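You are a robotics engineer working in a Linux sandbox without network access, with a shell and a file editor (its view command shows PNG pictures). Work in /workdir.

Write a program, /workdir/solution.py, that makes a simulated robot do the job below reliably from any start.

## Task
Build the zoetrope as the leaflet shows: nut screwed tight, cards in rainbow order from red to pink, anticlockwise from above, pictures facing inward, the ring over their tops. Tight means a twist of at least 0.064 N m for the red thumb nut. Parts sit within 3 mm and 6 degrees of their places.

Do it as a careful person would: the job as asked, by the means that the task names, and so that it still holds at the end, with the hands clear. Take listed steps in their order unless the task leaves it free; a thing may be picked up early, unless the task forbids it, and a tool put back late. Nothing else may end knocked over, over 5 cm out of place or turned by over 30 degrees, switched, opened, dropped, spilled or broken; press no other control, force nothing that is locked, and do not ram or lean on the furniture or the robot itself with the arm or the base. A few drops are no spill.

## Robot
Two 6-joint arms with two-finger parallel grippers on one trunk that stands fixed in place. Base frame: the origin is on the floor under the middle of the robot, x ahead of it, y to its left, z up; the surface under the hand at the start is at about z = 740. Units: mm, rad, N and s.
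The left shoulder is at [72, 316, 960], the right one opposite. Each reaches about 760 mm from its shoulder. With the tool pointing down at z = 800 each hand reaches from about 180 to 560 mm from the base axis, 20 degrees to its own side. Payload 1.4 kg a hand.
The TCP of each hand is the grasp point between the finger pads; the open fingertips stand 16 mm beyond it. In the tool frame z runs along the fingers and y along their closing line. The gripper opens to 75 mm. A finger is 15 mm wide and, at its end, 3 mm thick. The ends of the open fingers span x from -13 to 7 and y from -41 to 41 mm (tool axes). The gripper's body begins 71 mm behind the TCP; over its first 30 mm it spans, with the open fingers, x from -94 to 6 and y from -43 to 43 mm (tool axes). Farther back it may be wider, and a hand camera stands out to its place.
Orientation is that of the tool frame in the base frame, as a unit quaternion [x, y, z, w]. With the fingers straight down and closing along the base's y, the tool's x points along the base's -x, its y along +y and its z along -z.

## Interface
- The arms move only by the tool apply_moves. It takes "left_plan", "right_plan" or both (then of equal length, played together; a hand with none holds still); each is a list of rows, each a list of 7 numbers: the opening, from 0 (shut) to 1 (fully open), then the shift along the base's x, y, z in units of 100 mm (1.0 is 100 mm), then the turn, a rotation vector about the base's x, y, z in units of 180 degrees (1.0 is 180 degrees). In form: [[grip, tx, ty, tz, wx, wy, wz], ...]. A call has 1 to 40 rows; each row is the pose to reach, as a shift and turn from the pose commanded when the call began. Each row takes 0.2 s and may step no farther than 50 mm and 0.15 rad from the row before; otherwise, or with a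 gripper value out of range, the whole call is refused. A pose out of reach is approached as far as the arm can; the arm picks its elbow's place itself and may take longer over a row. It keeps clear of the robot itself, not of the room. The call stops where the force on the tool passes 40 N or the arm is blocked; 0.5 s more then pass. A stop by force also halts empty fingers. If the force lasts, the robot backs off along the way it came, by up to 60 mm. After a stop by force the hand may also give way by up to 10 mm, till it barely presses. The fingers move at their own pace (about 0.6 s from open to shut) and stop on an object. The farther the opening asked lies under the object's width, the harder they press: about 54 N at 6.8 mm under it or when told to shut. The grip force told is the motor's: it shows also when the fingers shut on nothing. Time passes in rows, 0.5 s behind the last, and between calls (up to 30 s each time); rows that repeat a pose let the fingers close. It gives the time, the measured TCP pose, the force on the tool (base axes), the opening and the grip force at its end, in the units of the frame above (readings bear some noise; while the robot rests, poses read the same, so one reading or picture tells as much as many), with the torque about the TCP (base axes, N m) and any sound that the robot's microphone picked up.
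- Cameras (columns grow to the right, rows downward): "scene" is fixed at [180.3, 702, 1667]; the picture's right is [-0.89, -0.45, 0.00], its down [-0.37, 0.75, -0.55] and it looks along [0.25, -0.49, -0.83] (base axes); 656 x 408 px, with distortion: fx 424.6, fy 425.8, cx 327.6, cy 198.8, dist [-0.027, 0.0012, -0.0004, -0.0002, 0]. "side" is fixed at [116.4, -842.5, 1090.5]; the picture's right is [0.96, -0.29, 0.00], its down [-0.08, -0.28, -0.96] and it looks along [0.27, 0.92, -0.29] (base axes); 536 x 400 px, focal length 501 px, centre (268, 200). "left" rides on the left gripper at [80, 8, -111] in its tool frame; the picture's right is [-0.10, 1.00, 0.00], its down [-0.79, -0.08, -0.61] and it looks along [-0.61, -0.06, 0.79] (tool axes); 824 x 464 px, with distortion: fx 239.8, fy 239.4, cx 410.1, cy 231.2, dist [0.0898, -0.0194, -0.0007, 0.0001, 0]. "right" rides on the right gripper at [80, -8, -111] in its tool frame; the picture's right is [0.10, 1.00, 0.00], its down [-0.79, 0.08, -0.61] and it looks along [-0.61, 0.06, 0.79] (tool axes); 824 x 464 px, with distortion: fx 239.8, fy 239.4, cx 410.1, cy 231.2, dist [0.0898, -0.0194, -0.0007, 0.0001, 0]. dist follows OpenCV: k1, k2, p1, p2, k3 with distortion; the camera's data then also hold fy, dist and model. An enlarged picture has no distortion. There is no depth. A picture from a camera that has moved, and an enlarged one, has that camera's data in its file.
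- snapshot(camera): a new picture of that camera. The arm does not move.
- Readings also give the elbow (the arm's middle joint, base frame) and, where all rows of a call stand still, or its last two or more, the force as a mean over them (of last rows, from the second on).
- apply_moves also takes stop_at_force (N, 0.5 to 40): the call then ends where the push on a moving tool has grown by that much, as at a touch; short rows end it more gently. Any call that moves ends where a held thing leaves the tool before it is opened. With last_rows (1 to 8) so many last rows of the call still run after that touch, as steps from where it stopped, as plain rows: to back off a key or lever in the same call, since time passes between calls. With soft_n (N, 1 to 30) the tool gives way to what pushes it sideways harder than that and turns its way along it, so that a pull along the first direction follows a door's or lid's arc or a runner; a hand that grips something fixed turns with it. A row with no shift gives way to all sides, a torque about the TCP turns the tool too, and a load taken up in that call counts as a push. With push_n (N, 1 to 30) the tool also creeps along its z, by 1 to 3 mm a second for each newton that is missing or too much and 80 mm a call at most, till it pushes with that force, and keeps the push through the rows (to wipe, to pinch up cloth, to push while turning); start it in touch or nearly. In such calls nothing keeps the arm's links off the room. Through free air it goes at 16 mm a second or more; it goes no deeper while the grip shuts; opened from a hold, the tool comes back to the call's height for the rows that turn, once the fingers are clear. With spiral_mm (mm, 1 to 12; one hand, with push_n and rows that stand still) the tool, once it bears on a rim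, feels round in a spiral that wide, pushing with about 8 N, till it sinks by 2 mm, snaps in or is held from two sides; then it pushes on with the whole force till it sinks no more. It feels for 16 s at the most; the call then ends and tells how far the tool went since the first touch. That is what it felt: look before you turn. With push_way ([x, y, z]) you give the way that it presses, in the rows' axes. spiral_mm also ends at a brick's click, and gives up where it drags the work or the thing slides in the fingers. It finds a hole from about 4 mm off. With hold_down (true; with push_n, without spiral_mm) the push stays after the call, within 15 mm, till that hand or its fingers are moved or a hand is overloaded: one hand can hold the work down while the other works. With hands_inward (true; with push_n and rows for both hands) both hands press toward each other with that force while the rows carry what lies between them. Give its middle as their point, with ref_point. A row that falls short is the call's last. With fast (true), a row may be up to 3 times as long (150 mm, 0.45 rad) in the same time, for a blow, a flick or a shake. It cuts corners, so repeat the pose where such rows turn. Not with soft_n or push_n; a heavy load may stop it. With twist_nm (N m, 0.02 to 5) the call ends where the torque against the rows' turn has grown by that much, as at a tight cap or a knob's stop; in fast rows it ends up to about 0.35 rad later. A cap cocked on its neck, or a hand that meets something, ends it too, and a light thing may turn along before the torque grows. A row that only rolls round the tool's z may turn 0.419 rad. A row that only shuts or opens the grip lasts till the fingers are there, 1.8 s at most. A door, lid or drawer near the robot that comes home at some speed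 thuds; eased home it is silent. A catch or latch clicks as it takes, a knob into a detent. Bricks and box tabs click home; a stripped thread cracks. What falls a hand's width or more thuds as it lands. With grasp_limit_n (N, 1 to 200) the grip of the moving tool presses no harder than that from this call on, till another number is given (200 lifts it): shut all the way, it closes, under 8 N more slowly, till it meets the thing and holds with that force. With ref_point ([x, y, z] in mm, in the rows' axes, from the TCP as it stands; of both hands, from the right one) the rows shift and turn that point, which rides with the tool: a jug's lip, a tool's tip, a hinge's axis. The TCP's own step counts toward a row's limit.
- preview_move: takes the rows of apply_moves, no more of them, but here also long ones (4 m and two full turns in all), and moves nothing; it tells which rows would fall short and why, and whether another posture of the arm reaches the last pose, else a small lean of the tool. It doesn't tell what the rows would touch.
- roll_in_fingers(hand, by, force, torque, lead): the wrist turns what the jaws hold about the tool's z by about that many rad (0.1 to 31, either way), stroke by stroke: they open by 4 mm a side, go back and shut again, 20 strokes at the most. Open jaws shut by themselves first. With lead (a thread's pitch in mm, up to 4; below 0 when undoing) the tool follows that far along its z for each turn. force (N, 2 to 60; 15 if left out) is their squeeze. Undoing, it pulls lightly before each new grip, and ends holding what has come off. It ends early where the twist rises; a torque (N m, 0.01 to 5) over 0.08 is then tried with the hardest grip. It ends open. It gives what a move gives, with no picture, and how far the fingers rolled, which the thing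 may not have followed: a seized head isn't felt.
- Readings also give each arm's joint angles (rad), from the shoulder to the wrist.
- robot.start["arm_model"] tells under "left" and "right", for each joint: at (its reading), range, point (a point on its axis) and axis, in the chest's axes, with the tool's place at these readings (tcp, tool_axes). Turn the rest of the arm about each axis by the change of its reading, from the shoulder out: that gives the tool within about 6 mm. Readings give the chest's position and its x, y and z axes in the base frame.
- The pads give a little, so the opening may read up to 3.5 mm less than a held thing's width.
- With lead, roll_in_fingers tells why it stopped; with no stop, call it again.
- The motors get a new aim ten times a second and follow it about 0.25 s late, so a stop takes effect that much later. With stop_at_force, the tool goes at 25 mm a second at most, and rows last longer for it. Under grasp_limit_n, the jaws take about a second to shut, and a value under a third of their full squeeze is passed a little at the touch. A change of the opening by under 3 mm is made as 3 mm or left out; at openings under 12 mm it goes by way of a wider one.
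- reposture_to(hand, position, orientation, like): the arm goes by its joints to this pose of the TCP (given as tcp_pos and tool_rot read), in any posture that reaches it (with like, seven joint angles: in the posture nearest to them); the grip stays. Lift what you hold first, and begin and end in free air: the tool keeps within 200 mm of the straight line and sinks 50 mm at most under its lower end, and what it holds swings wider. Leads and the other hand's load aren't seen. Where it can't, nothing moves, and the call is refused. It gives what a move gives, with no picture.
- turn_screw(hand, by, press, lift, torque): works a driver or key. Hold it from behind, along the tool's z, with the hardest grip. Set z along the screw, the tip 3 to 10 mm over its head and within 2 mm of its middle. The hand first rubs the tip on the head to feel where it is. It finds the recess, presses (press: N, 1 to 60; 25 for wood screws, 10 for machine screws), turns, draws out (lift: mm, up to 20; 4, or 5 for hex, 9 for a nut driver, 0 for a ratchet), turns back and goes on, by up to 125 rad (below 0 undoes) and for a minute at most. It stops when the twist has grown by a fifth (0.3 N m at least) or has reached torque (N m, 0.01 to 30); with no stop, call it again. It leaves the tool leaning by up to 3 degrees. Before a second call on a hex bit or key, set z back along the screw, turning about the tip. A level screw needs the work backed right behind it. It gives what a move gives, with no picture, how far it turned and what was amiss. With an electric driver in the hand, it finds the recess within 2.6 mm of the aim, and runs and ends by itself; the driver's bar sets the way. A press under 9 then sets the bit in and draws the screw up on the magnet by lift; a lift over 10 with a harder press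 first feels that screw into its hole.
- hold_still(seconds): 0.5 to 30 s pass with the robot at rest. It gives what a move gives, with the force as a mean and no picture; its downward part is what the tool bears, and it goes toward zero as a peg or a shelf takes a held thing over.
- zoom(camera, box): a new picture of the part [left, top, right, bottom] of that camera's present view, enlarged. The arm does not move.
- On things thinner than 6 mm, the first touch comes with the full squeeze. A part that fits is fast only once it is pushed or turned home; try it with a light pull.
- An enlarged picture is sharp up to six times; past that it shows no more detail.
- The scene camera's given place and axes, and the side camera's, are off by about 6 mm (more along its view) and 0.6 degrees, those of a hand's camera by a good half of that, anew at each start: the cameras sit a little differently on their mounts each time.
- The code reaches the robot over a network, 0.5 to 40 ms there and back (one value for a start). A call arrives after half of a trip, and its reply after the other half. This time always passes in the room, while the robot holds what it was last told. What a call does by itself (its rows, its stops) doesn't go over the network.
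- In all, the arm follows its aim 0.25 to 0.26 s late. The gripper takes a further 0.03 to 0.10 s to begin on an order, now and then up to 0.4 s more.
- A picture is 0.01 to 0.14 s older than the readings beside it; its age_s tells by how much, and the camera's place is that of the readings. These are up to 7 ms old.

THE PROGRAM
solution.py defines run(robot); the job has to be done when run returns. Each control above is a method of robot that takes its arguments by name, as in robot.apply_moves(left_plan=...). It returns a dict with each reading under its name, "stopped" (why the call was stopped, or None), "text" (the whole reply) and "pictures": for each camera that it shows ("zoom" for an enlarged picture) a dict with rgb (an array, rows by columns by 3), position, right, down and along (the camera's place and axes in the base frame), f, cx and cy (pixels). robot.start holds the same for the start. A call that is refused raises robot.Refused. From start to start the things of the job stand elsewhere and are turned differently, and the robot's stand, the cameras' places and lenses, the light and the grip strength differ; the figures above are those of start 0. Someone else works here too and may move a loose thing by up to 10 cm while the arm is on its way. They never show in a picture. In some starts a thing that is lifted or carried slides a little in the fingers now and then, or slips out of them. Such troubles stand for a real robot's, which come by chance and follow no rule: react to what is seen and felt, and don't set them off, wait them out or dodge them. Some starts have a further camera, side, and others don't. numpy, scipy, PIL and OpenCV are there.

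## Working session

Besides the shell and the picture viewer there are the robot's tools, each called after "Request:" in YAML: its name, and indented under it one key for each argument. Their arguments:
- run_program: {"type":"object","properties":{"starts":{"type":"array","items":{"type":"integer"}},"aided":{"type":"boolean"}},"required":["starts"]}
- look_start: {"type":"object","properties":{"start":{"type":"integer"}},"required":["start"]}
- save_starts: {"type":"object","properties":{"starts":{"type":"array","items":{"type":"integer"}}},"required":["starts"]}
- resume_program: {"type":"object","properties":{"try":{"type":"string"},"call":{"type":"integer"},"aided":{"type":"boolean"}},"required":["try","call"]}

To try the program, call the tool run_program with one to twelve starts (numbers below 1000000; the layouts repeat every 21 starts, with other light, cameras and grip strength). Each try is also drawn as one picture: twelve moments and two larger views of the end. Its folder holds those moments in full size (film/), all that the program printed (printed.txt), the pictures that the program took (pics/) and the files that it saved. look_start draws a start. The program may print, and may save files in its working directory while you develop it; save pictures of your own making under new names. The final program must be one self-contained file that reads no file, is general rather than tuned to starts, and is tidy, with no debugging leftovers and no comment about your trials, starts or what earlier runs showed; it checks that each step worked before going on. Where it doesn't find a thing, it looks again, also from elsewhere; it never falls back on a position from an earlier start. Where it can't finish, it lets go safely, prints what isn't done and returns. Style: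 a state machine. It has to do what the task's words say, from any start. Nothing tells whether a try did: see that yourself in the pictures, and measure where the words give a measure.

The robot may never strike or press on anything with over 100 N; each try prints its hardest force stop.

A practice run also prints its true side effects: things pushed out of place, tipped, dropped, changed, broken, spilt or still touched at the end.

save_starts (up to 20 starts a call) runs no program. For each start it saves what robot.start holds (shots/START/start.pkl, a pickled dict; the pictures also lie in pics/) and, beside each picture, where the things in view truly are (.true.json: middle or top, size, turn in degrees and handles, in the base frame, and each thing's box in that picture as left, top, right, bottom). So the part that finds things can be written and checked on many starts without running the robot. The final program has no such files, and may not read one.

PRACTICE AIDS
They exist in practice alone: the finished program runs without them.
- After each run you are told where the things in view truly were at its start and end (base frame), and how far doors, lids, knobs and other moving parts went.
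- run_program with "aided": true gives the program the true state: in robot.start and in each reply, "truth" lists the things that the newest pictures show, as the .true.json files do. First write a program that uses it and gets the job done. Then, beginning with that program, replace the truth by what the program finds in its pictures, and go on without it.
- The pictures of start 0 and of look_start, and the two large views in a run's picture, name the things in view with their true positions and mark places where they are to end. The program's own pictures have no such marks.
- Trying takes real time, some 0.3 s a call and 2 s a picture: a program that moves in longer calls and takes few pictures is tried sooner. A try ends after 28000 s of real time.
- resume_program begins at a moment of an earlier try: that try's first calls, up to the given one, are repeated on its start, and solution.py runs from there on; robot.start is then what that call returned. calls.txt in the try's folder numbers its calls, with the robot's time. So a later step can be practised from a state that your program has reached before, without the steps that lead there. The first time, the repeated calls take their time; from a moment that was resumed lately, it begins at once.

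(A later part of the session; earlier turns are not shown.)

```bash
cd /workdir && cat src/00_head.py src/10_arm.py src/30_chart.py
```

```text
"""Builds the zoetrope of the leaflet with two soft arms and their hand cameras.

The program surveys the table, calibrates both arms on what it sees, and then runs a
state machine through the leaflet's steps. Every pick and every fit is aimed by a
close look and checked afterwards. Units are mm, rad and N, in the base frame.
"""
import collections
import contextlib
import functools
import itertools
import math

import cv2
import numpy as np
from scipy.optimize import linear_sum_assignment
from scipy.spatial import ConvexHull

DEG = math.pi / 180
TABLE = 740.0
UP = np.array([0.0, 0.0, 1.0])


class Trouble(Exception):
    """A step did not work out."""


# ---------------------------------------------------------------- rigid motions

def turn(vector):
    """Rotation matrix of a rotation vector."""
    return cv2.Rodrigues(np.array(vector, float))[0]


def turn_vector(matrix):
    """Rotation vector of a rotation matrix."""
    axis = np.array([matrix[2, 1] - matrix[1, 2], matrix[0, 2] - matrix[2, 0],
                     matrix[1, 0] - matrix[0, 1]]) / 2
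    sine, cosine = np.linalg.norm(axis), (np.trace(matrix) - 1) / 2
    if sine < 1e-4 and cosine < 0:
        return cv2.Rodrigues(np.array(matrix))[0].ravel()
    return axis * (math.atan2(sine, cosine) / sine) if sine > 1e-12 else axis


def frame(position=(0, 0, 0), rotation=None):
    """4 x 4 pose from a position and a rotation matrix."""
    pose = np.eye(4)
    pose[:3, 3] = position
    if rotation is not None:
        pose[:3, :3] = rotation
    return pose


def upright(x, y, z=TABLE, yaw=0.0):
    return frame((x, y, z), turn((0, 0, yaw)))


def inverse(pose):
    return np.linalg.inv(pose)


def carry(pose, points):
    """Points given in a frame, as seen from outside it."""
    return np.asarray(points, float) @ pose[:3, :3].T + pose[:3, 3]


def shifted(pose, shift):
    return frame(shift) @ pose


def raised(pose, height):
    return shifted(pose, height * UP)


def tipped(point, angle):
    """A turn about the line along x through a point."""
    return frame(point, turn((angle, 0, 0))) @ frame(-np.asarray(point))


def nudge(step):
    """Pose of a small motion given as shift and rotation vector."""
    return frame(step[:3], turn(step[3:6]))


def into_frame(pose):
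    """Matrix that turns a small motion of a frame into one of a frame at `pose` within it."""
    rotation, skew = pose[:3, :3].T, np.cross(np.eye(3), pose[:3, 3])
    return np.block([[rotation, -rotation @ skew], [np.zeros((3, 3)), rotation]])


def difference(start, end):
    """Shift and rotation vector from one pose to another, in the outer axes."""
    return np.r_[end[:3, 3] - start[:3, 3], turn_vector(end[:3, :3] @ start[:3, :3].T)]


def blend(start, end, share):
    step = difference(start, end) * share
    return frame(start[:3, 3] + step[:3], turn(step[3:]) @ start[:3, :3])


def heading(vector):
    return math.atan2(vector[1], vector[0])


def wrap(angle, period=2 * math.pi):
    return (angle + period / 2) % period - period / 2


def apart(a, b):
    """Level distance between two points."""
    return math.hypot(a[0] - b[0], a[1] - b[1])


def lean(pose):
    """Angle between a frame's z and the vertical."""
    return math.acos(min(1.0, pose[2, 2]))


def level(pose, z=None):
    """The upright pose nearest to another."""
    return upright(*pose[:2, 3], pose[2, 3] if z is None else z, heading(pose[:3, 0]))


def tool_axes(facing, tilt=0.0, roll=0.0):
    """Fingers down with the camera looking along `facing`, tips tilted that way, then rolled."""
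    return turn((0, 0, facing)) @ turn((0, -tilt, 0)) @ turn((0, 0, roll)) @ np.diag([-1.0, 1, -1])


# ---------------------------------------------------------------- the hand's shape

TIP = 16.0
PAD_X = -1.0
FULL_OPENING = 75.0


class Hull:
    """A convex solid that tells how far points are outside it."""

    def __init__(self, corners):
        self.corners = np.array(corners, float)
        self.planes = np.unique(ConvexHull(self.corners).equations.round(4), axis=0)

    def distance(self, points):
        return (points @ self.planes[:, :-1].T + self.planes[:, -1]).max(-1)

    def hides(self, eye, points, margin):
        """Which points are behind the solid, grown by a margin, for an eye outside it."""
        start, end = (p @ self.planes[:, :-1].T + self.planes[:, -1] - margin for p in (eye, points))
        crossing = start / (start - end + 1e-9)
        enters = np.where(start > 0, np.where(end < 0, crossing, 1), 0).max(-1)
        return enters < np.where((start <= 0) & (end > 0), crossing, 1).min(-1)


def box_corners(*spans):
    return np.array(list(itertools.product(*spans)), float)


def finger_corners(opening):
    """Corner sets of the tips and roots of both fingers, in the tool frame."""
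    sections = [(TIP, -7.1, 2.9), (-11.2, -30.0, 7.8), (-58.0, -70.0, 28.0)]
    levels = [box_corners((back, 5.5), (opening / 2, opening / 2 + thick), (z,))
              for z, back, thick in sections]
    return [np.vstack(levels[i:i + 2]) * (1, side, 1) for side in (-1, 1) for i in (0, 1)]


def body_corners(opening):
    wide = max(45.0, opening / 2 + 30)
    return box_corners((-94, 7), (-wide, wide), (-101, -57))


@functools.lru_cache(maxsize=None)
def hand_solids(opening):
    """The hand as convex solids: fingers, body, wrist, camera and its bar."""
    rest = [box_corners((-90, 0), (-45, 45), (-260, -100)),
            box_corners((62, 108), (-24, 24), (-140, -96)),
            box_corners((0, 70), (-14, 14), (-130, -108))]
    return [Hull(c) for c in finger_corners(opening) + [body_corners(opening)] + rest]


# ---------------------------------------------------------------- one arm

JOINTS = [0, 1, 3, 4, 5, 6]
STRAIGHT_ELBOW, LEAST_ELBOW = 14 * DEG, 28 * DEG
# Spread of the calibration terms: joint zeros, mount shift and turn, sag, camera turn, tool shift.
FAULT_SPREAD = np.r_[[2 * DEG] * 6, [8.0] * 3, [1 * DEG] * 3, [0.5 * DEG] * 3,
                     [0.35 * DEG] * 3, [1.0] * 3]
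USUAL_SAG = np.array([0.2, 0.6, 0.5]) * DEG
JOINT_STIFFNESS = np.array([400, 400, 400, 10, 10, 10]) * 1000.0


def quaternion_matrix(quaternion):
    x, y, z, w = np.array(quaternion, float) / np.linalg.norm(quaternion)
    skew = np.array([[0, -z, y], [z, 0, -x], [-y, x, 0]])
    return np.eye(3) + 2 * w * skew + 2 * skew @ skew


def nearest_rotation(matrix):
    u, _, vt = np.linalg.svd(np.array(matrix, float))
    return u @ vt


class Arm:
    """Kinematics, calibration, motion and camera of one arm.

    `chain` gives poses as the robot reads them, `tool` where the fingers truly are.
    """

    def __init__(self, robot, name):
        self.robot, self.name = robot, name
        model, chest = robot.start["arm_model"][name], np.array(robot.start["chest position"])
        self.zero = np.array(model["at"])[JOINTS]
        self.limits = np.array(model["range"])[JOINTS] + (0.03, -0.03)
        self.pivots = np.array(model["point"])[JOINTS] + chest
        self.axes = np.array(model["axis"])[JOINTS]
        self.axes /= np.linalg.norm(self.axes, axis=1)[:, None]
        self.home = frame(model["tcp"] + chest, nearest_rotation(model["tool_axes"]).T)
        self.base = self.pivots[0]
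        self.side = math.copysign(1, self.base[1])
        self.faults, self.inward = np.zeros(len(FAULT_SPREAD)), 0.0
        self.read(robot.start)
        self.aim, self.grip, self.unsure = self.joints.copy(), self.opening, False
        self.lens = Picture(robot.start["pictures"][name])
        self.mount = inverse(self.chain(self.joints)[0]) @ self.lens.read_pose
        self.camera_shift = np.zeros(3)
        self.load, self.hold, self.way_out, self.parked = None, None, None, False
        self.table_tone = np.array([0.1, 0.24, 4.9])

    # -- kinematics

    def chain(self, joints):
        """Tool pose, joint axes and joint points of the ideal arm."""
        pose, axes, pivots = np.eye(4), [], []
        for axis, pivot, angle in zip(self.axes, self.pivots, joints - self.zero):
            axes.append(pose[:3, :3] @ axis)
            pivots.append(carry(pose, pivot))
            rotation = turn(axis * angle)
            pose = pose @ frame(pivot - rotation @ pivot, rotation)
        return pose @ self.home, np.array(axes), np.array(pivots)

    def tool(self, joints, faults=None):
        """True tool pose at these joint readings."""
        faults = self.faults if faults is None else faults
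        pivots = self.chain(joints)[2]
        outward = pivots[1, :2] - self.base[:2]
        levers = (pivots[5, :2] - pivots[1:4, :2]) @ outward / np.linalg.norm(outward)
        bent = joints + faults[:6] + np.r_[0, (USUAL_SAG + faults[12:15]) * levers / 400, 0, 0]
        mounting = frame(self.base) @ nudge(faults[6:12]) @ frame(-self.base)
        return mounting @ self.chain(bent)[0] @ frame(faults[18:21])

    def camera_in_tool(self, faults=None):
        faults = self.faults if faults is None else faults
        return frame(TIP * UP, turn(faults[15:18])) @ shifted(self.mount, self.camera_shift - TIP * UP)

    def note_pitch(self):
        """Notes how much farther inward the tool of the stretched arm points than it reads."""
        joints = np.array([0, 55, 40, 80, 90, 0]) * DEG
        ideal, axes, _ = self.chain(joints)
        self.inward = max(0.0, difference(ideal, self.tool(joints))[3:] @ axes[3])

    def clamp(self, joints):
        """Readings short of the joints' stops, which elbow and wrist meet the sooner the more the tool points inward."""
        joints = np.clip(joints, *self.limits.T)
        joints[2] = max(joints[2], LEAST_ELBOW + self.inward)
        joints[3] = min(joints[3], self.limits[3, 1] - self.inward * (1 + 0.35 / (joints[2] - STRAIGHT_ELBOW)))
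        return joints

    def solve(self, pose, seed=None, as_read=False):
        """Joint readings that bring the tool to a pose, or None where it is out of reach."""
        joints = self.first_guess(pose) if seed is None else seed.copy()
        weights = np.array([1, 1, 1, 200, 200, 200.0])
        last = np.inf
        for count in range(30):
            ideal, axes, pivots = self.chain(joints)
            error = difference(ideal if as_read else self.tool(joints), pose) * weights
            size = np.linalg.norm(error)
            if size < 0.02:
                return joints
            if count > 5 and size > 0.9 * last:
                break
            last = size
            jacobian = np.vstack([np.cross(axes, ideal[:3, 3] - pivots).T, axes.T]) * weights[:, None]
            step = np.linalg.solve(jacobian.T @ jacobian + 9 * np.eye(6), jacobian.T @ error)
            joints = joints + step * min(1, 0.5 / np.abs(step).max())
            joints = joints if as_read else self.clamp(joints)
        return joints if as_read else None

    def first_guess(self, pose):
        wrist = carry(pose, (-44, 0, -200))
        joints = np.array([heading(wrist - self.base) * self.axes[0, 2], 0.6, 1.3, 1.0, math.pi / 2, 0])
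        ideal, axes, _ = self.chain(joints)
        rest = ideal[:3, :3].T @ pose[:3, :3]
        roll = math.atan2(rest[1, 0] - rest[0, 1], rest[0, 0] + rest[1, 1])
        joints[5] = np.clip(roll * np.sign(axes[5] @ ideal[:3, 2]), -2, 2)
        return joints

    def bearing(self, point):
        return heading(np.asarray(point)[:2] - self.base[:2])

    def distance(self, point):
        return apart(point, self.base)

    def polar(self, bearing, radius, z, tilt=0.0, roll=0.0, swivel=0.0):
        """A tool pose given round the arm's base; `swivel` turns the tilted tool about the vertical."""
        position = (self.base[0] + radius * math.cos(bearing), self.base[1] + radius * math.sin(bearing), z)
        return frame(position, tool_axes(bearing + swivel, tilt, roll))

    # -- readings

    def read(self, reply):
        name = self.name
        pose = frame(reply[name + "_tcp_pos"], quaternion_matrix(reply[name + "_tool_rot"]))
        self.joints = self.solve(pose, np.array(reply[name + "_joint angles"])[JOINTS], as_read=True)
        self.opening = reply[name + "_opening"]

    @property
    def pose(self):
        return self.tool(self.joints)

    @property
    def aimed(self):
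        return self.tool(self.aim)

    # -- motion

    def play(self, path, grip=None, **options):
        """Runs through joint readings, one a row. Tells whether a twist that was asked for stopped it."""
        self.grip = self.grip if grip is None else grip
        for first in range(0, len(path), 40):
            part, origin = path[first:first + 40], self.chain(self.aim)[0]
            steps = [difference(origin, self.chain(joints)[0]) for joints in part]
            rows = [[min(1.0, self.grip / FULL_OPENING), *(s[:3] / 100), *(s[3:] / math.pi)] for s in steps]
            try:
                reply = self.robot.apply_moves(**{self.name + "_plan": np.array(rows).tolist()}, **options)
            except self.robot.Refused as refusal:
                raise Trouble(f"a move of the {self.name} arm was refused: {refusal}") from None
            self.read(reply)
            self.aim = (self.joints if reply["stopped"] else part[-1]).copy()
            if reply["stopped"] and "twist_nm" in options and "torque" in reply["stopped"]:
                return True
            if reply["stopped"]:
                self.unsure = True
                raise Trouble(f"the {self.name} arm was stopped: {reply['stopped']}")
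        return False

    def paced(self, start, along, count):
        """At least `count` rows along a path from share 0 to 1, eased at both ends."""
        count = max(1, math.ceil(count))
        while True:
            times = np.arange(1, count + 1) / count
            path = [along(t - 0.3 * math.sin(2 * math.pi * t) / (2 * math.pi)) for t in times]
            poses = [self.chain(joints)[0] for joints in [start] + path]
            steps = np.array([difference(a, b) for a, b in zip(poses, poses[1:])])
            if np.linalg.norm(steps[:, :3], axis=1).max() < 48 and np.linalg.norm(steps[:, 3:], axis=1).max() < 0.145:
                return path
            if count > 200:
                raise Trouble(f"the {self.name} arm has no smooth way")
            count = math.ceil(count * 1.2)

    def following(self, poses, seed=None):
        """Joint readings for tool poses that lie close to each other."""
        path = [self.aim if seed is None else seed]
        for pose in poses:
            path.append(self.solve(pose, path[-1]))
            if path[-1] is None:
                raise Trouble(f"the {self.name} arm cannot reach along its way")
        return path[1:]

    def line(self, goal, pace):
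        """Rows of a straight move from the aimed pose; `pace` is in mm a row."""
        start, step = self.aimed, difference(self.aimed, goal)
        count = 1.3 * max(np.linalg.norm(step[:3]) / pace, np.linalg.norm(step[3:]) / min(0.12, pace / 100))
        return self.paced(self.aim, lambda share: self.following([blend(start, goal, share)])[0], count)
< truncated lines 372-388 >
...ef settle(self, goal, within=0.8):
        for _ in range(3):
            step = difference(self.pose, goal)
            if np.linalg.norm(step[:3]) < within and np.linalg.norm(step[3:]) < within * DEG:
                return
            self.steer(goal)

    def swivel(self, axis, in_tool, start, end, pace, grip=None, **options):
        """Turns about the z of a frame, which lies at `in_tool` in the tool; `pace` is in rad a row."""
        angles = np.linspace(start, end, math.ceil(abs(end - start) / pace) + 1)
        poses = [axis @ upright(0, 0, 0, angle) @ inverse(in_tool) for angle in angles]
        approach = self.line(poses[0], 8.0)
        return self.play(approach + self.following(poses[1:], approach[-1]), grip, **options)

    def pressing(self, joints, force):
        """The aim at which the soft joints, held at these readings, press the fingertips on with a force."""
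        pose, axes, pivots = self.chain(joints)
        return joints + np.cross(axes, carry(pose, TIP * UP) - pivots) @ force / JOINT_STIFFNESS

    @property
    def astray(self):
        """How far the tool is from its aim."""
        return math.dist(self.pose[:3, 3], self.aimed[:3, 3])

    @property
    def held_up(self):
        """How far the tool stands above its aim."""
        return self.pose[2, 3] - self.aimed[2, 3]

    def within_reach(self, pose, seed=None):
        """Joint readings for a pose, tilted outward and then drawn toward the base as far as the reach demands."""
        inward = np.r_[self.base[:2] - pose[:2, 3], 0] / self.distance(pose[:3, 3])
        for tilt, pull in [(tilt, 0) for tilt in range(0, 21, 3)] + [(21, pull) for pull in range(0, 260, 15)]:
            rotation = turn(np.cross(UP, inward) * tilt * DEG) @ pose[:3, :3]
            joints = self.solve(frame(pose[:3, 3] + pull * inward, rotation), seed)
            if joints is not None:
                return joints
        return self.aim if seed is None else seed

    def above(self, joints, height):
        pose = self.tool(joints)
        return self.within_reach(raised(pose, height - pose[2, 3]), joints) if height > pose[2, 3] else joints

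    def through(self, stations, pace=38.0):
        """Rows from the aimed joint readings by way of others."""
        path = [self.aim]
        for station in stations:
            start = path[-1]
            step = difference(self.chain(start)[0], self.chain(station)[0])
            count = 1.3 * max(np.linalg.norm(step[:3]) / pace, np.linalg.norm(step[3:]) / 0.14,
                              abs(station[2] - start[2]) / 0.1)
            if count > 0.01:
                path += self.paced(start, lambda share: start + share * (station - start), count + 1)
        return path[1:]

    def go_through(self, stations, grip=None):
        """Moves through free air by way of joint readings and comes to rest, where an unsure aim shows again."""
        self.play(self.through(stations) + stations[-1:] * 2, grip)
        for _ in range(2):
            if self.unsure or self.astray > 6:
                self.play([self.aim] * 4)
        if self.unsure or self.astray > 12:
            self.aim, self.unsure = self.joints.copy(), self.load is not None

    def set_grip(self, opening, **options):
        self.play([self.aim], opening, **options)

    # -- camera

    def snapshot(self):
        return self.placed(self.robot.snapshot(camera=self.name)["pictures"][self.name])

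    def close_up(self, points):
        """An enlarged picture that holds these points."""
        seen = carry(inverse(self.pose @ self.camera_in_tool()), points)
        pixels = self.lens.pixels(seen)
        size = np.array([self.lens.width, self.lens.height], float)
        half = size / 2 * np.clip((np.ptp(pixels, axis=0) / size).max(), 1 / 6, 0.8)
        middle = np.clip((pixels.min(0) + pixels.max(0)) / 2, half, size - half)
        box = [int(v) for v in np.r_[middle - half, middle + half].round()]
        return self.placed(self.robot.zoom(camera=self.name, box=box)["pictures"]["zoom"])

    def placed(self, data):
        picture = Picture(data)
        picture.arm, picture.opening = self, self.opening
        picture.joints = self.solve(picture.read_pose @ inverse(self.mount), self.joints, as_read=True)
        picture.locate()
        return picture


# ---------------------------------------------------------------- finding things by colour

CELL = 3.0
GRID = np.stack(np.broadcast_arrays(np.arange(240, 830, CELL)[:, None], np.arange(-560, 800, CELL), TABLE + 8), -1)
# From logarithms of red, green and blue to a tone: red over green, green over blue, brightness.
TO_TONE = np.array([[1, -1, 0], [0, 1, -1], [1 / 3, 1 / 3, 1 / 3]]).T
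# Tones of the materials against the table's: lower and upper bounds.
MATERIALS = {
    "table": ((-0.05, -0.09, -0.8), (0.06, 0.09, 0.5)),
    "wood": ((0.14, 0.10, -0.8), (0.42, 0.48, 0.6)),
    "brass": ((0.04, 0.42, -1.6), (0.42, 2.5, 0.6)),
    "red": ((0.55, -0.6, -1.6), (2.5, 0.2, 0.5)),
    "white": ((-0.2, -0.36, -0.6), (-0.05, -0.13, 0.9)),
    "black": ((-0.25, -0.55, -3.0), (0.02, -0.12, -0.65)),
}


def table_tone(tones, start):
    """The commonest tone near a first guess."""
    centre = np.array(start[:2])
    for width in (0.15, 0.1, 0.06, 0.04, 0.03):
        weights = np.exp(-0.5 * ((tones[:, :2] - centre) ** 2).sum(1) / width ** 2) + 1e-12
        centre = weights @ tones[:, :2] / weights.sum()
    return np.r_[centre, np.percentile(tones[weights >= 0.5 * weights.max(), 2], 60)]


def is_made_of(material, tones):
    low, high = MATERIALS[material]
    return ((tones > low) & (tones < high)).all(-1)


def annulus(inner, outer):
    span = np.arange(-math.ceil(outer / CELL), math.ceil(outer / CELL) + 1) * CELL
    radii = np.hypot(span[:, None], span)
    return ((radii >= inner) & (radii <= outer)).astype(np.float32)


def peaks(score, least, spacing):
    """Places and heights of the highest separate peaks."""
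    score, found = score.copy(), []
    while score.max() > least and len(found) < 6:
        place = GRID[np.unravel_index(score.argmax(), score.shape)]
        distances = np.linalg.norm(GRID - place, axis=-1)
        top = (distances < spacing / 2) & (score > 0.92 * score.max())
        found.append((GRID[top].mean(0), float(score.max())))
        score[distances < spacing] = 0
    return found


class Chart:
    """A picture laid flat on the table, sorted by material."""

    def __init__(self, picture, height=0.0):
        colours, self.shown = picture.colours(GRID + height * UP)
        self.tones = colours @ TO_TONE
        middle = self.shown & (GRID[..., 0] > 320) & (GRID[..., 0] < 640)
        rays = picture.pose[:3, 3] - GRID
        self.steepness = (rays[..., 2] / np.linalg.norm(rays, axis=-1)) ** 4
        if middle.sum() > 300:
            picture.arm.table_tone = table_tone(self.tones[middle][::3], picture.arm.table_tone)
        self.tones -= picture.arm.table_tone

    def share(self, material, kernel):
        """The material's share under a kernel, and how much of the kernel is in view."""
        kernel = kernel / kernel.sum()
        matter = (is_made_of(material, self.tones) & self.shown).astype(np.float32)
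        total, seen = (cv2.filter2D(m, -1, kernel, borderType=cv2.BORDER_CONSTANT)
                       for m in (matter, self.shown.astype(np.float32)))
        return total / np.maximum(seen, 0.05), seen

    def find(self, kind, least, bare=True):
        """Where a round thing lies, on the bare table or among others."""
        material, inner, outer = kind.material, kind.inner, kind.outer
        inside, seen = self.share(material, annulus(inner, outer))
        around, around_seen = self.share("table", annulus(outer + 12, outer + 24))
        beyond = self.share(material, annulus(outer + 2, outer + 14))[0]
        score = (inside - beyond) * (np.clip(around / 0.6, 0, 1) ** 2 if bare else 1)
        score *= np.clip(seen / 0.7, 0, 1) * np.clip(around_seen / 0.5, 0, 1)
        return peaks(score, least, max(24.0, 1.5 * outer))


def table_room(pictures, things):
    """For each cell, how far it is from the table's edge and from whatever else is on it but the things."""
    charts = [Chart(picture, -8.0) for picture in pictures]
    weights = [chart.shown * chart.steepness for chart in charts]
    bare = sum(w * is_made_of("table", chart.tones) for w, chart in zip(weights, charts)) > 0.4 * sum(weights) + 1e-3
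    bare = cv2.morphologyEx(bare.astype(np.uint8), cv2.MORPH_OPEN, np.ones((5, 5), np.uint8))
    _, labels, sizes, _ = cv2.connectedComponentsWithStats(bare)
    main = np.argwhere((sizes[:, cv2.CC_STAT_AREA] > 1500)[labels] & (bare > 0))
    top = cv2.fillConvexPoly(np.zeros_like(bare), cv2.convexHull(main[:, ::-1].astype(np.int32)), 1)
    for thing in things:
        local = np.abs(carry(inverse(thing.pose), GRID)[..., :2])
        if thing.name == "rack":
            bare |= (local < np.array(RACK_SIZE[:2]) / 2 + 45).all(-1)
        else:
            bare |= np.linalg.norm(local, axis=-1) < thing.kind.outer + 25
    usable = cv2.morphologyEx(bare, cv2.MORPH_CLOSE, np.ones((9, 9), np.uint8)) & top
    return cv2.distanceTransform(np.pad(usable, 1), cv2.DIST_L2, 5)[1:-1, 1:-1] * CELL


# ---------------------------------------------------------------- telling the cards apart

# The cards in rainbow order, with their tones against white.
RAINBOW = {"red": (1.1, 0.13), "orange": (0.64, 1.07), "yellow": (0.21, 1.3), "green": (-0.59, 0.68),
           "teal": (-0.87, 0.0), "blue": (-0.3, -0.55), "purple": (0.5, -0.75), "pink": (0.5, -0.2)}
WHITE = np.array([-0.1, -0.22])
FACE = box_corners(np.arange(-15, 16, 3), (0,), np.arange(21, 80, 2))


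def read_face(card, pictures, things):
    """A card's tone, and a number that is above zero if its picture faces its y."""
    readings, weights = [np.zeros(3)], [1e-9]
    for picture in pictures:
        colours, shown = picture.screened_by(things, card).colours(carry(card.pose, FACE))
        if shown.mean() > 0.9:
            eye = carry(inverse(card.pose), picture.pose[:3, 3]) - FACE.mean(0)
            tones = (colours[shown] @ TO_TONE - picture.arm.table_tone)[:, :2] - WHITE
            strength = np.linalg.norm(tones, axis=1)
            pictured = np.median(strength) < 0.55 * np.percentile(strength, 96)
            side = np.sign(eye[1]) * (1 if pictured else -1)
            readings.append(np.r_[tones[strength >= np.percentile(strength, 93)].mean(0), side])
            weights.append((1e5 * abs(eye[1]) / np.linalg.norm(eye) ** 3) ** 3)
    reading = np.average(readings, 0, weights)
    return reading[:2], reading[2]


def name_cards(cards, pictures, things):
    """Gives each card its colour and turns its frame to its picture."""
    tones, sides = zip(*(read_face(card, pictures, things) for card in cards))
    misses = np.linalg.norm(np.array(tones)[:, None] - np.array(list(RAINBOW.values())), axis=-1)
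    for index, choice in zip(*linear_sum_assignment(misses ** 2)):
        card, colour = cards[index], list(RAINBOW)[choice]
        if misses[index, choice] > 0.6 * np.linalg.norm(RAINBOW[colour]) or abs(sides[index]) < 0.3:
            raise Trouble(f"the {colour} card is not clearly seen")
        card.colour, card.label = colour, colour + " card"
        card.pose = card.pose @ upright(0, 0, 0, 0 if sides[index] > 0 else math.pi)


def card_change(colour):
    """How the colour changes from a card to the pale things behind it."""
    change = np.linalg.solve(TO_TONE.T, np.r_[np.array([0.1, 0.15]) - RAINBOW[colour], 0])
    return 1.2 * change / np.linalg.norm(change)


# ---------------------------------------------------------------- a card seen edge on

def first_step(picture, pixels, change, least):
    """The first sharp change of colour along a line of pixels half a pixel apart, or None."""
    across = (pixels[-1] - pixels[0])[::-1] * (1, -1) / math.dist(pixels[-1], pixels[0])
    profile = np.log(picture.sample(pixels[:, None] + np.outer((-2, 0, 2), across)).mean(1) + 25)
    sharp = (profile[10:-6] - profile[6:-10]) / 2 - (profile[16:] - profile[:-16]) / 8
    strength = np.linalg.norm(sharp, axis=1) if change is None else sharp @ change
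    strong = np.flatnonzero(strength > max(least, (0.99 if change is LIGHTER else 0.5) * strength.max()))
    if not len(strong):
        return None
    peak = strong[0] + np.argmax(strength[strong[0]:strong[0] + 12])
    weights = np.clip(strength - 0.6 * strength[peak], 0, None) * (np.abs(np.arange(len(strength)) - peak) < 4)
    return weights @ pixels[8:-8] / weights.sum()


def card_corners(picture, pose, change):
    """Where the narrow side of a card begins, where it bends into the top, and where the top ends."""
    in_camera = inverse(picture.pose) @ pose
    side, half, top = math.copysign(1, inverse(in_camera)[0, 3]), CARD_SIZE[0] / 2, CARD_SIZE[2]
    runs = [([(half, 50), (half, 0), (half, -34)], change, 0.015),
            ([(half, top - 22), (half, top), (half - 14, top)], LIGHTER, 0.005),
            ([(16 - half, top), (-half, top), (-18 - half, top)], None, 0.04)]
    found = [(np.zeros((0, 3)), np.zeros((0, 2)), np.zeros((0, 2)))]
    for run, sign, least in runs:
        points = np.array([(side * x, 0, z) for x, z in run])
        start, corner, end = picture.pixels(carry(in_camera, points))
        pixels = np.vstack([np.linspace(a, b, max(12, int(2 * math.dist(a, b))), endpoint=False)
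                            for a, b in ((start, corner), (corner, end))])
        target = first_step(picture, pixels, sign, least)
        if target is not None and picture.shows(carry(in_camera, points[1:2]), None)[0]:
            found.append((points[1:2], target[None], (end - start)[None] / math.dist(start, end)))
    return Sighting(picture, *(np.vstack(part) for part in zip(*found)))


def fit_card(picture, card, guesses, across, within, pivot):
    """The best fit of a card by its long edges and its corners.

    `across` is the spread of its shift across its plane and of its lean and turn, `within`
    that of its shift along its width and height and of its turn in its plane.
    """
    change, spread = card_change(card.colour), (1e-3, across[0], 1e-3, across[1], 1e-5, across[2])
    prior, best = firmness((within[0], 1e-3, within[1], 1e-5, within[2], 1e-5), pivot), None
    for guess in guesses:
        pose = Fit(picture, guess, card_outlines(change), spread, 5, 0.005, pivot=pivot).pose
        corners, in_camera = card_corners(picture, pose, change), inverse(picture.pose) @ pose
        step = corners.pulled(in_camera, np.zeros(6), prior / 1000, (60, 60, 60))
        if step @ prior @ step > UNLIKELY:
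            step = corners.pulled(in_camera, np.zeros(6), prior, (60, 30, 12, 5, 2, 1))
        fit = Fit(picture, pose @ nudge(step), card_outlines(change), spread, 2, 0.005, pivot=pivot)
        if best is None or fit.share > best.share + 0.15:
            best = fit
        if best.share > 0.75:
            break
    return best
```

```bash
cd /workdir && sed -n 150,172p src/10_arm.py; cat src/20_picture.py src/25_shapes.py
```

```text
            if count > 5 and size > 0.9 * last:
                break
            last = size
            jacobian = np.vstack([np.cross(axes, ideal[:3, 3] - pivots).T, axes.T]) * weights[:, None]
            step = np.linalg.solve(jacobian.T @ jacobian + 9 * np.eye(6), jacobian.T @ error)
            joints = joints + step * min(1, 0.5 / np.abs(step).max())
            joints = joints if as_read else self.clamp(joints)
        return joints if as_read else None

    def first_guess(self, pose):
        wrist = carry(pose, (-44, 0, -200))
        joints = np.array([heading(wrist - self.base) * self.axes[0, 2], 0.6, 1.3, 1.0, math.pi / 2, 0])
        ideal, axes, _ = self.chain(joints)
        rest = ideal[:3, :3].T @ pose[:3, :3]
        roll = math.atan2(rest[1, 0] - rest[0, 1], rest[0, 0] + rest[1, 1])
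        joints[5] = np.clip(roll * np.sign(axes[5] @ ideal[:3, 2]), -2, 2)
        return joints

    def bearing(self, point):
        return heading(np.asarray(point)[:2] - self.base[:2])

    def distance(self, point):
        return apart(point, self.base)
# ---------------------------------------------------------------- pictures and edges

# Ways in which the colour changes when an outline is crossed outward. Weights that sum
# to zero act on logarithms, so shadows and colour casts do not show in them.
LIGHTER = np.array([1, 1, 1]) / 3
WARMER = np.array([1.0, 0, -1])
LESS_RED = np.array([-1.0, 1, 0])
WIDEST_VIEW = 1.8
# The squared number of spreads beyond which a fit is not believed.
UNLIKELY = 22


class Picture:
    """A picture from a hand camera, with its lens and its pose."""

    def __init__(self, data):
        self.image = cv2.GaussianBlur(data["rgb"].astype(np.float32), (0, 0), 0.7)
        self.height, self.width = self.image.shape[:2]
        self.read_pose = frame(data["position"], nearest_rotation([data[k] for k in ("right", "down", "along")]).T)
        self.focal = np.array([data["f"], data.get("fy", data["f"])])
        self.centre = np.array([data["cx"], data["cy"]]) - 0.5
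        self.distortion = data.get("dist", [0] * 5)

    def locate(self):
        """Works out the true pose and what the hand hides, by the arm's present calibration."""
        in_tool = self.arm.camera_in_tool()
        self.tool = self.arm.tool(self.joints)
        self.pose = self.tool @ in_tool
        self.blind, self.screens = [], []
        for corners in finger_corners(self.opening) + [body_corners(self.opening)]:
            seen = carry(inverse(in_tool), corners)
            self.blind.append(Hull(seen[:, :2] / seen[:, 2:]))

    def screened_by(self, things, subject=None):
        """Leaves out from now on what these things hide. The subject's main body hides nothing."""
        self.screens = [(solid, inverse(thing.pose) @ self.pose) for thing in things
                        for solid in thing.kind.solids[thing.kind.bodies if thing is subject else 0:]]
        return self

    def pixels(self, seen):
        """Pixel positions of points in the camera's frame."""
        depth = np.maximum(seen[..., 2], 1.0)
        x, y = seen[..., 0] / depth, seen[..., 1] / depth
        k1, k2, p1, p2, k3 = self.distortion
        r2 = x * x + y * y
        capped = np.minimum(r2, WIDEST_VIEW ** 2)
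        gain = 1 + capped * (k1 + capped * (k2 + capped * k3))
        bent = [x * gain + 2 * p1 * x * y + p2 * (r2 + 2 * x * x), y * gain + p1 * (r2 + 2 * y * y) + 2 * p2 * x * y]
        return np.stack(bent, -1) * self.focal + self.centre

    def pixel_of(self, point):
        return self.pixels(carry(inverse(self.pose), point))

    def on_table(self, pixel, z=TABLE + 8):
        """The point at a height that shows at a pixel."""
        slopes = np.zeros(2)
        for _ in range(20):
            slopes += (pixel - self.pixels(np.r_[slopes, 1] * 100)) / self.focal * 0.8
        ray = self.pose[:3, :3] @ np.r_[slopes, 1]
        return self.pose[:3, 3] + ray * (z - self.pose[2, 3]) / min(ray[2], -0.05)

    def shows(self, seen, margin=0.015):
        """Which points in the camera's frame are in the picture and not behind the hand."""
        slopes = seen[..., :2] / np.maximum(seen[..., 2:], 1.0)
        pixels = self.pixels(seen)
        shown = (seen[..., 2] > 20) & (np.linalg.norm(slopes, axis=-1) < WIDEST_VIEW)
        shown &= ((pixels > 3) & (pixels < (self.width - 4, self.height - 4))).all(-1)
        for hull in self.blind if margin is not None else []:
            shown &= hull.distance(slopes) > margin
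        for solid, camera in self.screens:
            shown &= ~solid.hides(camera[:3, 3], carry(camera, seen), 1.2)
        return shown

    def sample(self, pixels):
        grid = pixels.reshape(len(pixels), -1, 2).astype(np.float32)
        colours = cv2.remap(self.image, grid, None, cv2.INTER_LINEAR, borderMode=cv2.BORDER_REPLICATE)
        return colours.reshape(*pixels.shape[:-1], 3)

    def colours(self, points):
        """Logarithmic colours at points of the room, and which of them are in view."""
        seen = carry(inverse(self.pose), points)
        return np.log(self.sample(self.pixels(seen)) + 6), self.shows(seen)

    def edge_offsets(self, pixels, normals, change, reach):
        """Distance to the best edge along each normal, and that edge's strength."""
        places = np.arange(-reach - 1.5, reach + 1.51, 0.5)
        across = pixels[:, None] + places[None, :, None] * normals[:, None]
        along = (normals[:, ::-1] * (1, -1))[:, None]
        profile = sum(self.sample(across + k * along) for k in (-1, 0, 1)) / 3
        if abs(change.sum()) < 1e-6:
            signal = np.log(profile + 10) @ change
        else:
            signal = profile @ change
            signal /= np.abs(signal).max(1, keepdims=True) + 10
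        slope, places = (signal[:, 3:] - signal[:, :-3]) / 1.5, (places[3:] + places[:-3]) / 2
        before, peak, after = slope[:, :-2], slope[:, 1:-1], slope[:, 2:]
        strength = np.where((peak >= before) & (peak >= after), peak, 0)
        offsets = places[1:-1] + 0.25 * (before - after) / np.minimum(before - 2 * peak + after, -1e-9)
        best = np.arange(len(pixels)), np.argmax(strength * np.exp(-0.5 * (places[1:-1] / (1.2 * reach)) ** 2), 1)
        return offsets[best], strength[best]


class Outline:
    """Points on an edge of a thing, their tangents, a point on the inner side, and the colour change."""

    def __init__(self, points, tangents, inner, change):
        self.points, self.change = np.array(points, float), change
        self.tangents = np.broadcast_to(np.array(tangents, float), self.points.shape)
        self.inner = np.broadcast_to(np.array(inner, float), self.points.shape)

    def only(self, keep):
        return Outline(self.points[keep], self.tangents[keep], self.inner[keep], self.change)


def joined(outlines):
    parts = [np.vstack([getattr(o, key) for o in outlines]) for key in ("points", "tangents", "inner")]
    return Outline(*parts, outlines[0].change)


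def segment(start, end, count, inner, change, margin=0.1):
    start, end = np.array(start, float), np.array(end, float)
    shares = np.linspace(margin, 1 - margin, count)[:, None] if count > 1 else np.array([[0.5]])
    return Outline(start + shares * (end - start), (end - start) / np.linalg.norm(end - start), inner, change)


def ring_points(radius, z, count, phase=0.0):
    angles = phase + (np.arange(count) + 0.5) * 2 * math.pi / count
    return np.c_[radius * np.cos(angles), radius * np.sin(angles), np.broadcast_to(z, count)]


def circle(radius, z, count, change):
    points = ring_points(radius, z, count)
    return Outline(points, np.cross(UP, points) / radius, (0, 0, z), change)


def turned(profile, eye, count, change):
    """Contour of a turned shape. Its profile runs up the outside, as corners (radius, z)."""
    profile, parts = np.array(profile, float), []
    spokes = ring_points(1, 0, count, heading(eye))
    runs = np.diff(profile, axis=0)
    normals = [run[1] * spokes - run[0] * UP for run in runs / np.linalg.norm(runs, axis=1)[:, None]]
    for (radius, z), before, after in zip(profile[1:], normals, normals[1:]):
        points = radius * spokes + z * UP
        on_contour = ((eye - points) * before).sum(1) * ((eye - points) * after).sum(1) < 0
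        parts.append(Outline(points, np.cross(UP, spokes), points - before - after, change).only(on_contour))
    return joined(parts)


def box_contour(size, eye, counts, change, odd_face=None):
    """Contour of a box that stands on the origin, leaving out a face of another colour."""
    half = np.array(size) / 2
    middle, parts = half * UP, []
    faces = {(axis, side): side * half[axis] * np.eye(3)[axis] for axis in range(3) for side in (-1, 1)}
    shown = [(axis, side) for axis, side in faces
             if side * (eye - middle)[axis] > half[axis] and (axis, side) != odd_face]
    for face, other in itertools.product(shown, faces):
        if other not in shown and other[0] != face[0]:
            axis = 3 - face[0] - other[0]
            point, run = middle + faces[face] + faces[other], faces[axis, 1]
            parts.append(segment(point - run, point + run, counts[axis], middle + faces[face], change,
                                 0.05 if half[axis] > 5 else 0.35))
    return joined(parts)


class Sighting:
    """Points of one thing, and the lines in one picture on which they were seen."""

    def __init__(self, picture, points, targets, normals, expected=0):
        self.picture, self.expected = picture, expected
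        self.points, self.targets, self.normals = points, targets, normals

    @classmethod
    def of_edges(cls, picture, in_camera, outlines, reach, margin=0.015):
        found, expected = [(np.zeros((0, 3)), np.zeros((0, 2)), np.zeros((0, 2)))], 0
        for outline in outlines(inverse(in_camera)[:3, 3]):
            outline = outline.only(picture.shows(carry(in_camera, outline.points), margin))
            if not len(outline.points):
                continue
            expected += len(outline.points)
            pixels, ahead, inner = (picture.pixels(carry(in_camera, p)) for p in (
                outline.points, outline.points + 0.2 * outline.tangents, outline.inner))
            normals = (ahead - pixels)[:, ::-1] * (1, -1)
            normals /= np.linalg.norm(normals, axis=1)[:, None] + 1e-9
            normals *= np.sign(((pixels - inner) * normals).sum(1))[:, None]
            offsets, strength = picture.edge_offsets(pixels, normals, outline.change, reach)
            keep = strength > 0.018
            found.append((outline.points[keep], (pixels + offsets[:, None] * normals)[keep], normals[keep]))
        return cls(picture, *(np.vstack(part) for part in zip(*found)), expected)

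    @classmethod
    def of_middle(cls, picture, pixel):
        return cls(picture, np.array([8 * UP] * 2), np.array([pixel] * 2), np.eye(2))

    def misses(self, in_camera, shift=0.0):
        return ((self.picture.pixels(carry(in_camera, self.points) + shift) - self.targets) * self.normals).sum(1)

    def normal_equations(self, in_camera, tolerance):
        """Robust least squares for a small motion of the thing in its own frame."""
        misses = self.misses(in_camera)
        slopes = np.stack([self.misses(in_camera, 0.05 * in_camera[:3, k]) - misses for k in range(3)], 1) / 0.05
        jacobian = np.c_[slopes, np.cross(self.points, slopes)]
        weights = 1 / (1 + (misses / tolerance) ** 2) ** 2 / (1 + len(misses) / 30) / max(0.4, tolerance / 2) ** 2
        return jacobian.T @ (jacobian * weights[:, None]), jacobian.T @ (misses * weights)

    def pulled(self, in_camera, step, prior, tolerances):
        """The small motion of the thing that suits the lines best, starting from `step`."""
        for tolerance in tolerances:
            matrix, vector = self.normal_equations(in_camera @ nudge(step), tolerance)
            step = step - np.linalg.solve(matrix + prior, vector + prior @ step)
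        return step

    def hits(self, in_camera, within):
        return int((np.abs(self.misses(in_camera)) < within).sum())


def firmness(spread, pivot):
    """Weights against small motions of a thing whose pose is good to `spread` at a point of it."""
    scaled = into_frame(frame(pivot)) / np.array(spread, float)[:, None]
    return scaled.T @ scaled


class Fit:
    """Pose of a thing by its edges, from a guess that is good to `spread` along the thing's axes.

    The edges are sought within `reach` mm of the guess, then of places round it. `shown` is
    the number of their points that are in view, and `share` the part of these that was met.
    """

    def __init__(self, picture, guess, outlines, spread, reach, margin=0.015, camera=None, pivot=(0, 0, 0)):
        in_camera = inverse(picture.pose if camera is None else camera) @ guess
        middle = np.vstack([outline.points for outline in outlines(inverse(in_camera)[:3, 3])]).mean(0)
        scale = picture.focal[0] / np.linalg.norm(carry(in_camera, middle))
        prior, self.share = firmness(spread, pivot), -1.0
        for start in [np.zeros(3), *ring_points(reach, 0, 8, math.pi / 8)]:
            step = np.r_[start @ in_camera[:3, :3], 0, 0, 0]
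            for pixels in np.geomspace(max(3.0, reach * scale * (0.6 if start.any() else 1)), 2.5, 5):
                sighting = Sighting.of_edges(picture, in_camera @ nudge(step), outlines, pixels, margin)
                step = sighting.pulled(in_camera, step, prior, (pixels, pixels / 2, pixels / 3))
            share = sighting.hits(in_camera @ nudge(step), max(1.2, 0.3 * scale)) / max(8, sighting.expected)
            if not start.any() or (share > self.share + 0.08 and step @ prior @ step < UNLIKELY):
                self.pose, self.step, self.share, self.shown = guess @ nudge(step), step, share, sighting.expected
            if self.share > 0.85:
                break


def finger_outlines(opening):
    """Contour of both fingers as their own camera sees them."""
    parts = []
    for side in (-1, 1):
        def at(x, thick, z):
            return x, side * (opening / 2 + thick), z
        runs = [(at(5.44, 0.6, TIP), at(5.44, 2.2, TIP), 3), (at(5.44, 2.78, TIP), at(5.37, 7.67, -11.2), 10),
                (at(5.37, 7.67, -11.2), at(5.45, 21.73, -45), 8), (at(4.5, 0, TIP), at(-6, 0, 15.9), 5),
                (at(-7.05, 0, 15.87), at(-30.3, 0.52, -12), 10)]
        parts += [segment(a, b, count, at(0, 2, -5), LIGHTER) for a, b, count in runs]
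    return lambda eye: [joined(parts)]


# ---------------------------------------------------------------- the parts' shapes
# Each part's frame has its origin under its middle and z up. A card's picture faces its y.

SLOT_APOTHEM, SLOT_LENGTH, SLOT_WIDTH, SLOT_DEPTH, DISC_TOP = 67.1, 46.6, 3.2, 15.0, 17.9
RACK_SIZE, RACK_SLOTS, RACK_FLOOR, RACK_PLAY = (270.0, 50.0, 18.0), (-99.0, -33.0, 33.0, 99.0), 5.0, 7 * DEG
CARD_SIZE = (46.0, 2.75, 85.0)
SPINDLE_TIP = 115.0


def stand_outlines(eye):
    return [turned([(0, 0), (60.8, 0), (62, 1.2), (62, 12.4), (60.8, 13.6), (14, 28)], eye, 144, -WARMER)]


def turntable_outlines(eye):
    return [turned([(0, 0), (76, 0), (77, 1), (77, 16.8), (75.9, 17.9), (0, 17.9)], eye, 48, WARMER)]


def slot_pose(index):
    """A slot's mouth in the turntable's frame, turned as its card is to stand."""
    return upright(0, 0, DISC_TOP, index * math.pi / 4) @ upright(SLOT_APOTHEM, 0, 0, math.pi / 2)


def slot_outlines(indices):
    corners = np.array([(-1, -1, 0), (1, -1, 0), (1, 1, 0), (-1, 1, 0)]) * (SLOT_LENGTH / 2, SLOT_WIDTH / 2, 0)
    outline = joined([segment(*carry(slot_pose(index), corners[[i, i - 1]]), (2, 8)[i % 2], slot_pose(index)[:3, 3],
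                              LIGHTER, (0.35, 0.04)[i % 2]) for index in indices for i in range(4)])
    return lambda eye: [outline]


def ring_outlines(eye):
    return [turned([(68, 0), (79, 0), (79.5, 0.5), (79.5, 15), (78.5, 16), (59.5, 16), (58.6, 15.1), (58.6, 0),
                    (68, 0)], eye, 48, LIGHTER)]


def collar_outlines(eye):
    return [turned([(0, 0), (10.1, 0), (10.75, 0.65), (10.75, 11.35), (10.1, 12), (0, 12)], eye, 24, -WARMER)]


def nut_outlines(eye):
    return [turned([(0, 4.7), (13.35, 4.7), (13.35, 12.9), (12.65, 14), (0, 14)], eye, 64, LESS_RED)]


def rack_outlines(eye):
    return [box_contour(RACK_SIZE, eye, (16, 4, 2), -WARMER)]


def card_outlines(change):
    return lambda eye: [box_contour(CARD_SIZE, eye, (10, 3, 16), change, (1, 1))]


def drum(*profile):
    """A convex turned shape, given its corners as (radius, z)."""
    return Hull(np.vstack([ring_points(1.02 * radius, z, 16) for radius, z in profile]))


def block(length, width, height):
    return Hull(box_corners((-length / 2, length / 2), (-width / 2, width / 2), (0, height)))


def hoop(inner, outer, height):
    """A ring as convex pieces."""
    rims = [ring_points(radius, z, 12) for radius in (inner, 1.03 * outer) for z in (0, height)]
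    return [Hull([rim[i - k] for rim in rims for k in (0, 1)]) for i in range(12)]


def lathe(*profile):
    """Points on a turned shape, given its corners as (radius, z)."""
    points = []
    for start, end in zip(profile, profile[1:]):
        for radius, z in np.linspace(start, end, 2 + int(math.dist(start, end) / 8)):
            points.append(ring_points(radius, z, max(6, int(radius))))
    return np.vstack(points)


def slab(length, width, height):
    """Points on the top and the sides of a box that stands on the origin."""
    spans = [np.linspace(low, high, 2 + int((high - low) / 8))
             for low, high in ((-length / 2, length / 2), (-width / 2, width / 2), (0, height))]
    points = box_corners(*spans)
    return points[(np.abs(points) >= np.array([length / 2, width / 2, height]) - 0.01).any(1)]


class Kind:
    """How a kind of thing looks and how it is held.

    The first `bodies` of its solids carry its outlines. The fingers close on `width`,
    with their tips at the height `floor`.
    """

    def __init__(self, material, radii, outlines, surface, solids, width=0.0, floor=0.0, bodies=1):
        self.material, (self.inner, self.outer) = material, radii
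        self.outlines, self.surface, self.solids, self.bodies = outlines, surface, solids, bodies
        self.width, self.floor = width, floor
        self.height = surface[:, 2].max()
        self.corners = np.vstack([solid.corners for solid in solids])


KINDS = {
    "stand": Kind("wood", (0, 62), stand_outlines,
                  lathe((62, 0), (62, 13), (14, 28), (14, 40), (4, 40), (4, SPINDLE_TIP)),
                  [drum((62, 0), (62, 13), (14, 28)), drum((14, 28), (14, 40)), drum((4, 40), (4, SPINDLE_TIP))],
                  8, 75),
    "turntable": Kind("white", (0, 77), turntable_outlines, lathe((77, 0), (77, 18), (16, 18), (16, 40), (4, 40)),
                      [drum((77, 0), (77, 18)), drum((16, 18), (16, 40))], 32, 22),
    "ring": Kind("black", (58, 80), ring_outlines, lathe((58, 0), (58, 16), (80, 16), (80, 0)),
                 hoop(58, 80, 16), 21, 3, bodies=12),
    "collar": Kind("brass", (3, 11), collar_outlines, lathe((11, 0), (11, 12), (4, 12)),
                   [drum((11, 0), (11, 12))], 22, 3),
    "nut": Kind("red", (0, 14), nut_outlines, lathe((9, 0), (14, 4), (14, 14), (3, 14)),
                [drum((9, 0), (14, 4), (14, 14))], 28, 4),
    "rack": Kind("wood", (0, 137), rack_outlines, slab(*RACK_SIZE), [block(*RACK_SIZE)]),
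    "card": Kind(None, (0, 23), None, slab(*CARD_SIZE), [block(*CARD_SIZE)], 3, 65),
}


class Thing:
    """A thing and its pose. The things of one `group` stand on each other and move as one."""

    def __init__(self, name, pose):
        self.name, self.kind, self.pose = name, KINDS[name], pose
        self.label, self.colour, self.group = name, None, [self]

    @property
    def place(self):
        return self.pose[:3, 3]

    @property
    def resting(self):
        """Its pose, with its group set upright on the table."""
        base = self.group[0].pose
        return level(base, TABLE) @ inverse(base) @ self.pose

    @property
    def surface(self):
        return carry(self.pose, self.kind.surface)

    def move_to(self, pose):
        motion = pose @ inverse(self.pose)
        for member in self.group:
            member.pose = motion @ member.pose

    def leave(self):
        if self is not self.group[0]:
            self.group.remove(self)
            self.group = [self]

    def join(self, other, pose):
        """Comes to stand on another thing, at a pose in that one's frame."""
        self.leave()
        self.pose, self.group = other.pose @ pose, other.group
        self.group.append(self)
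```

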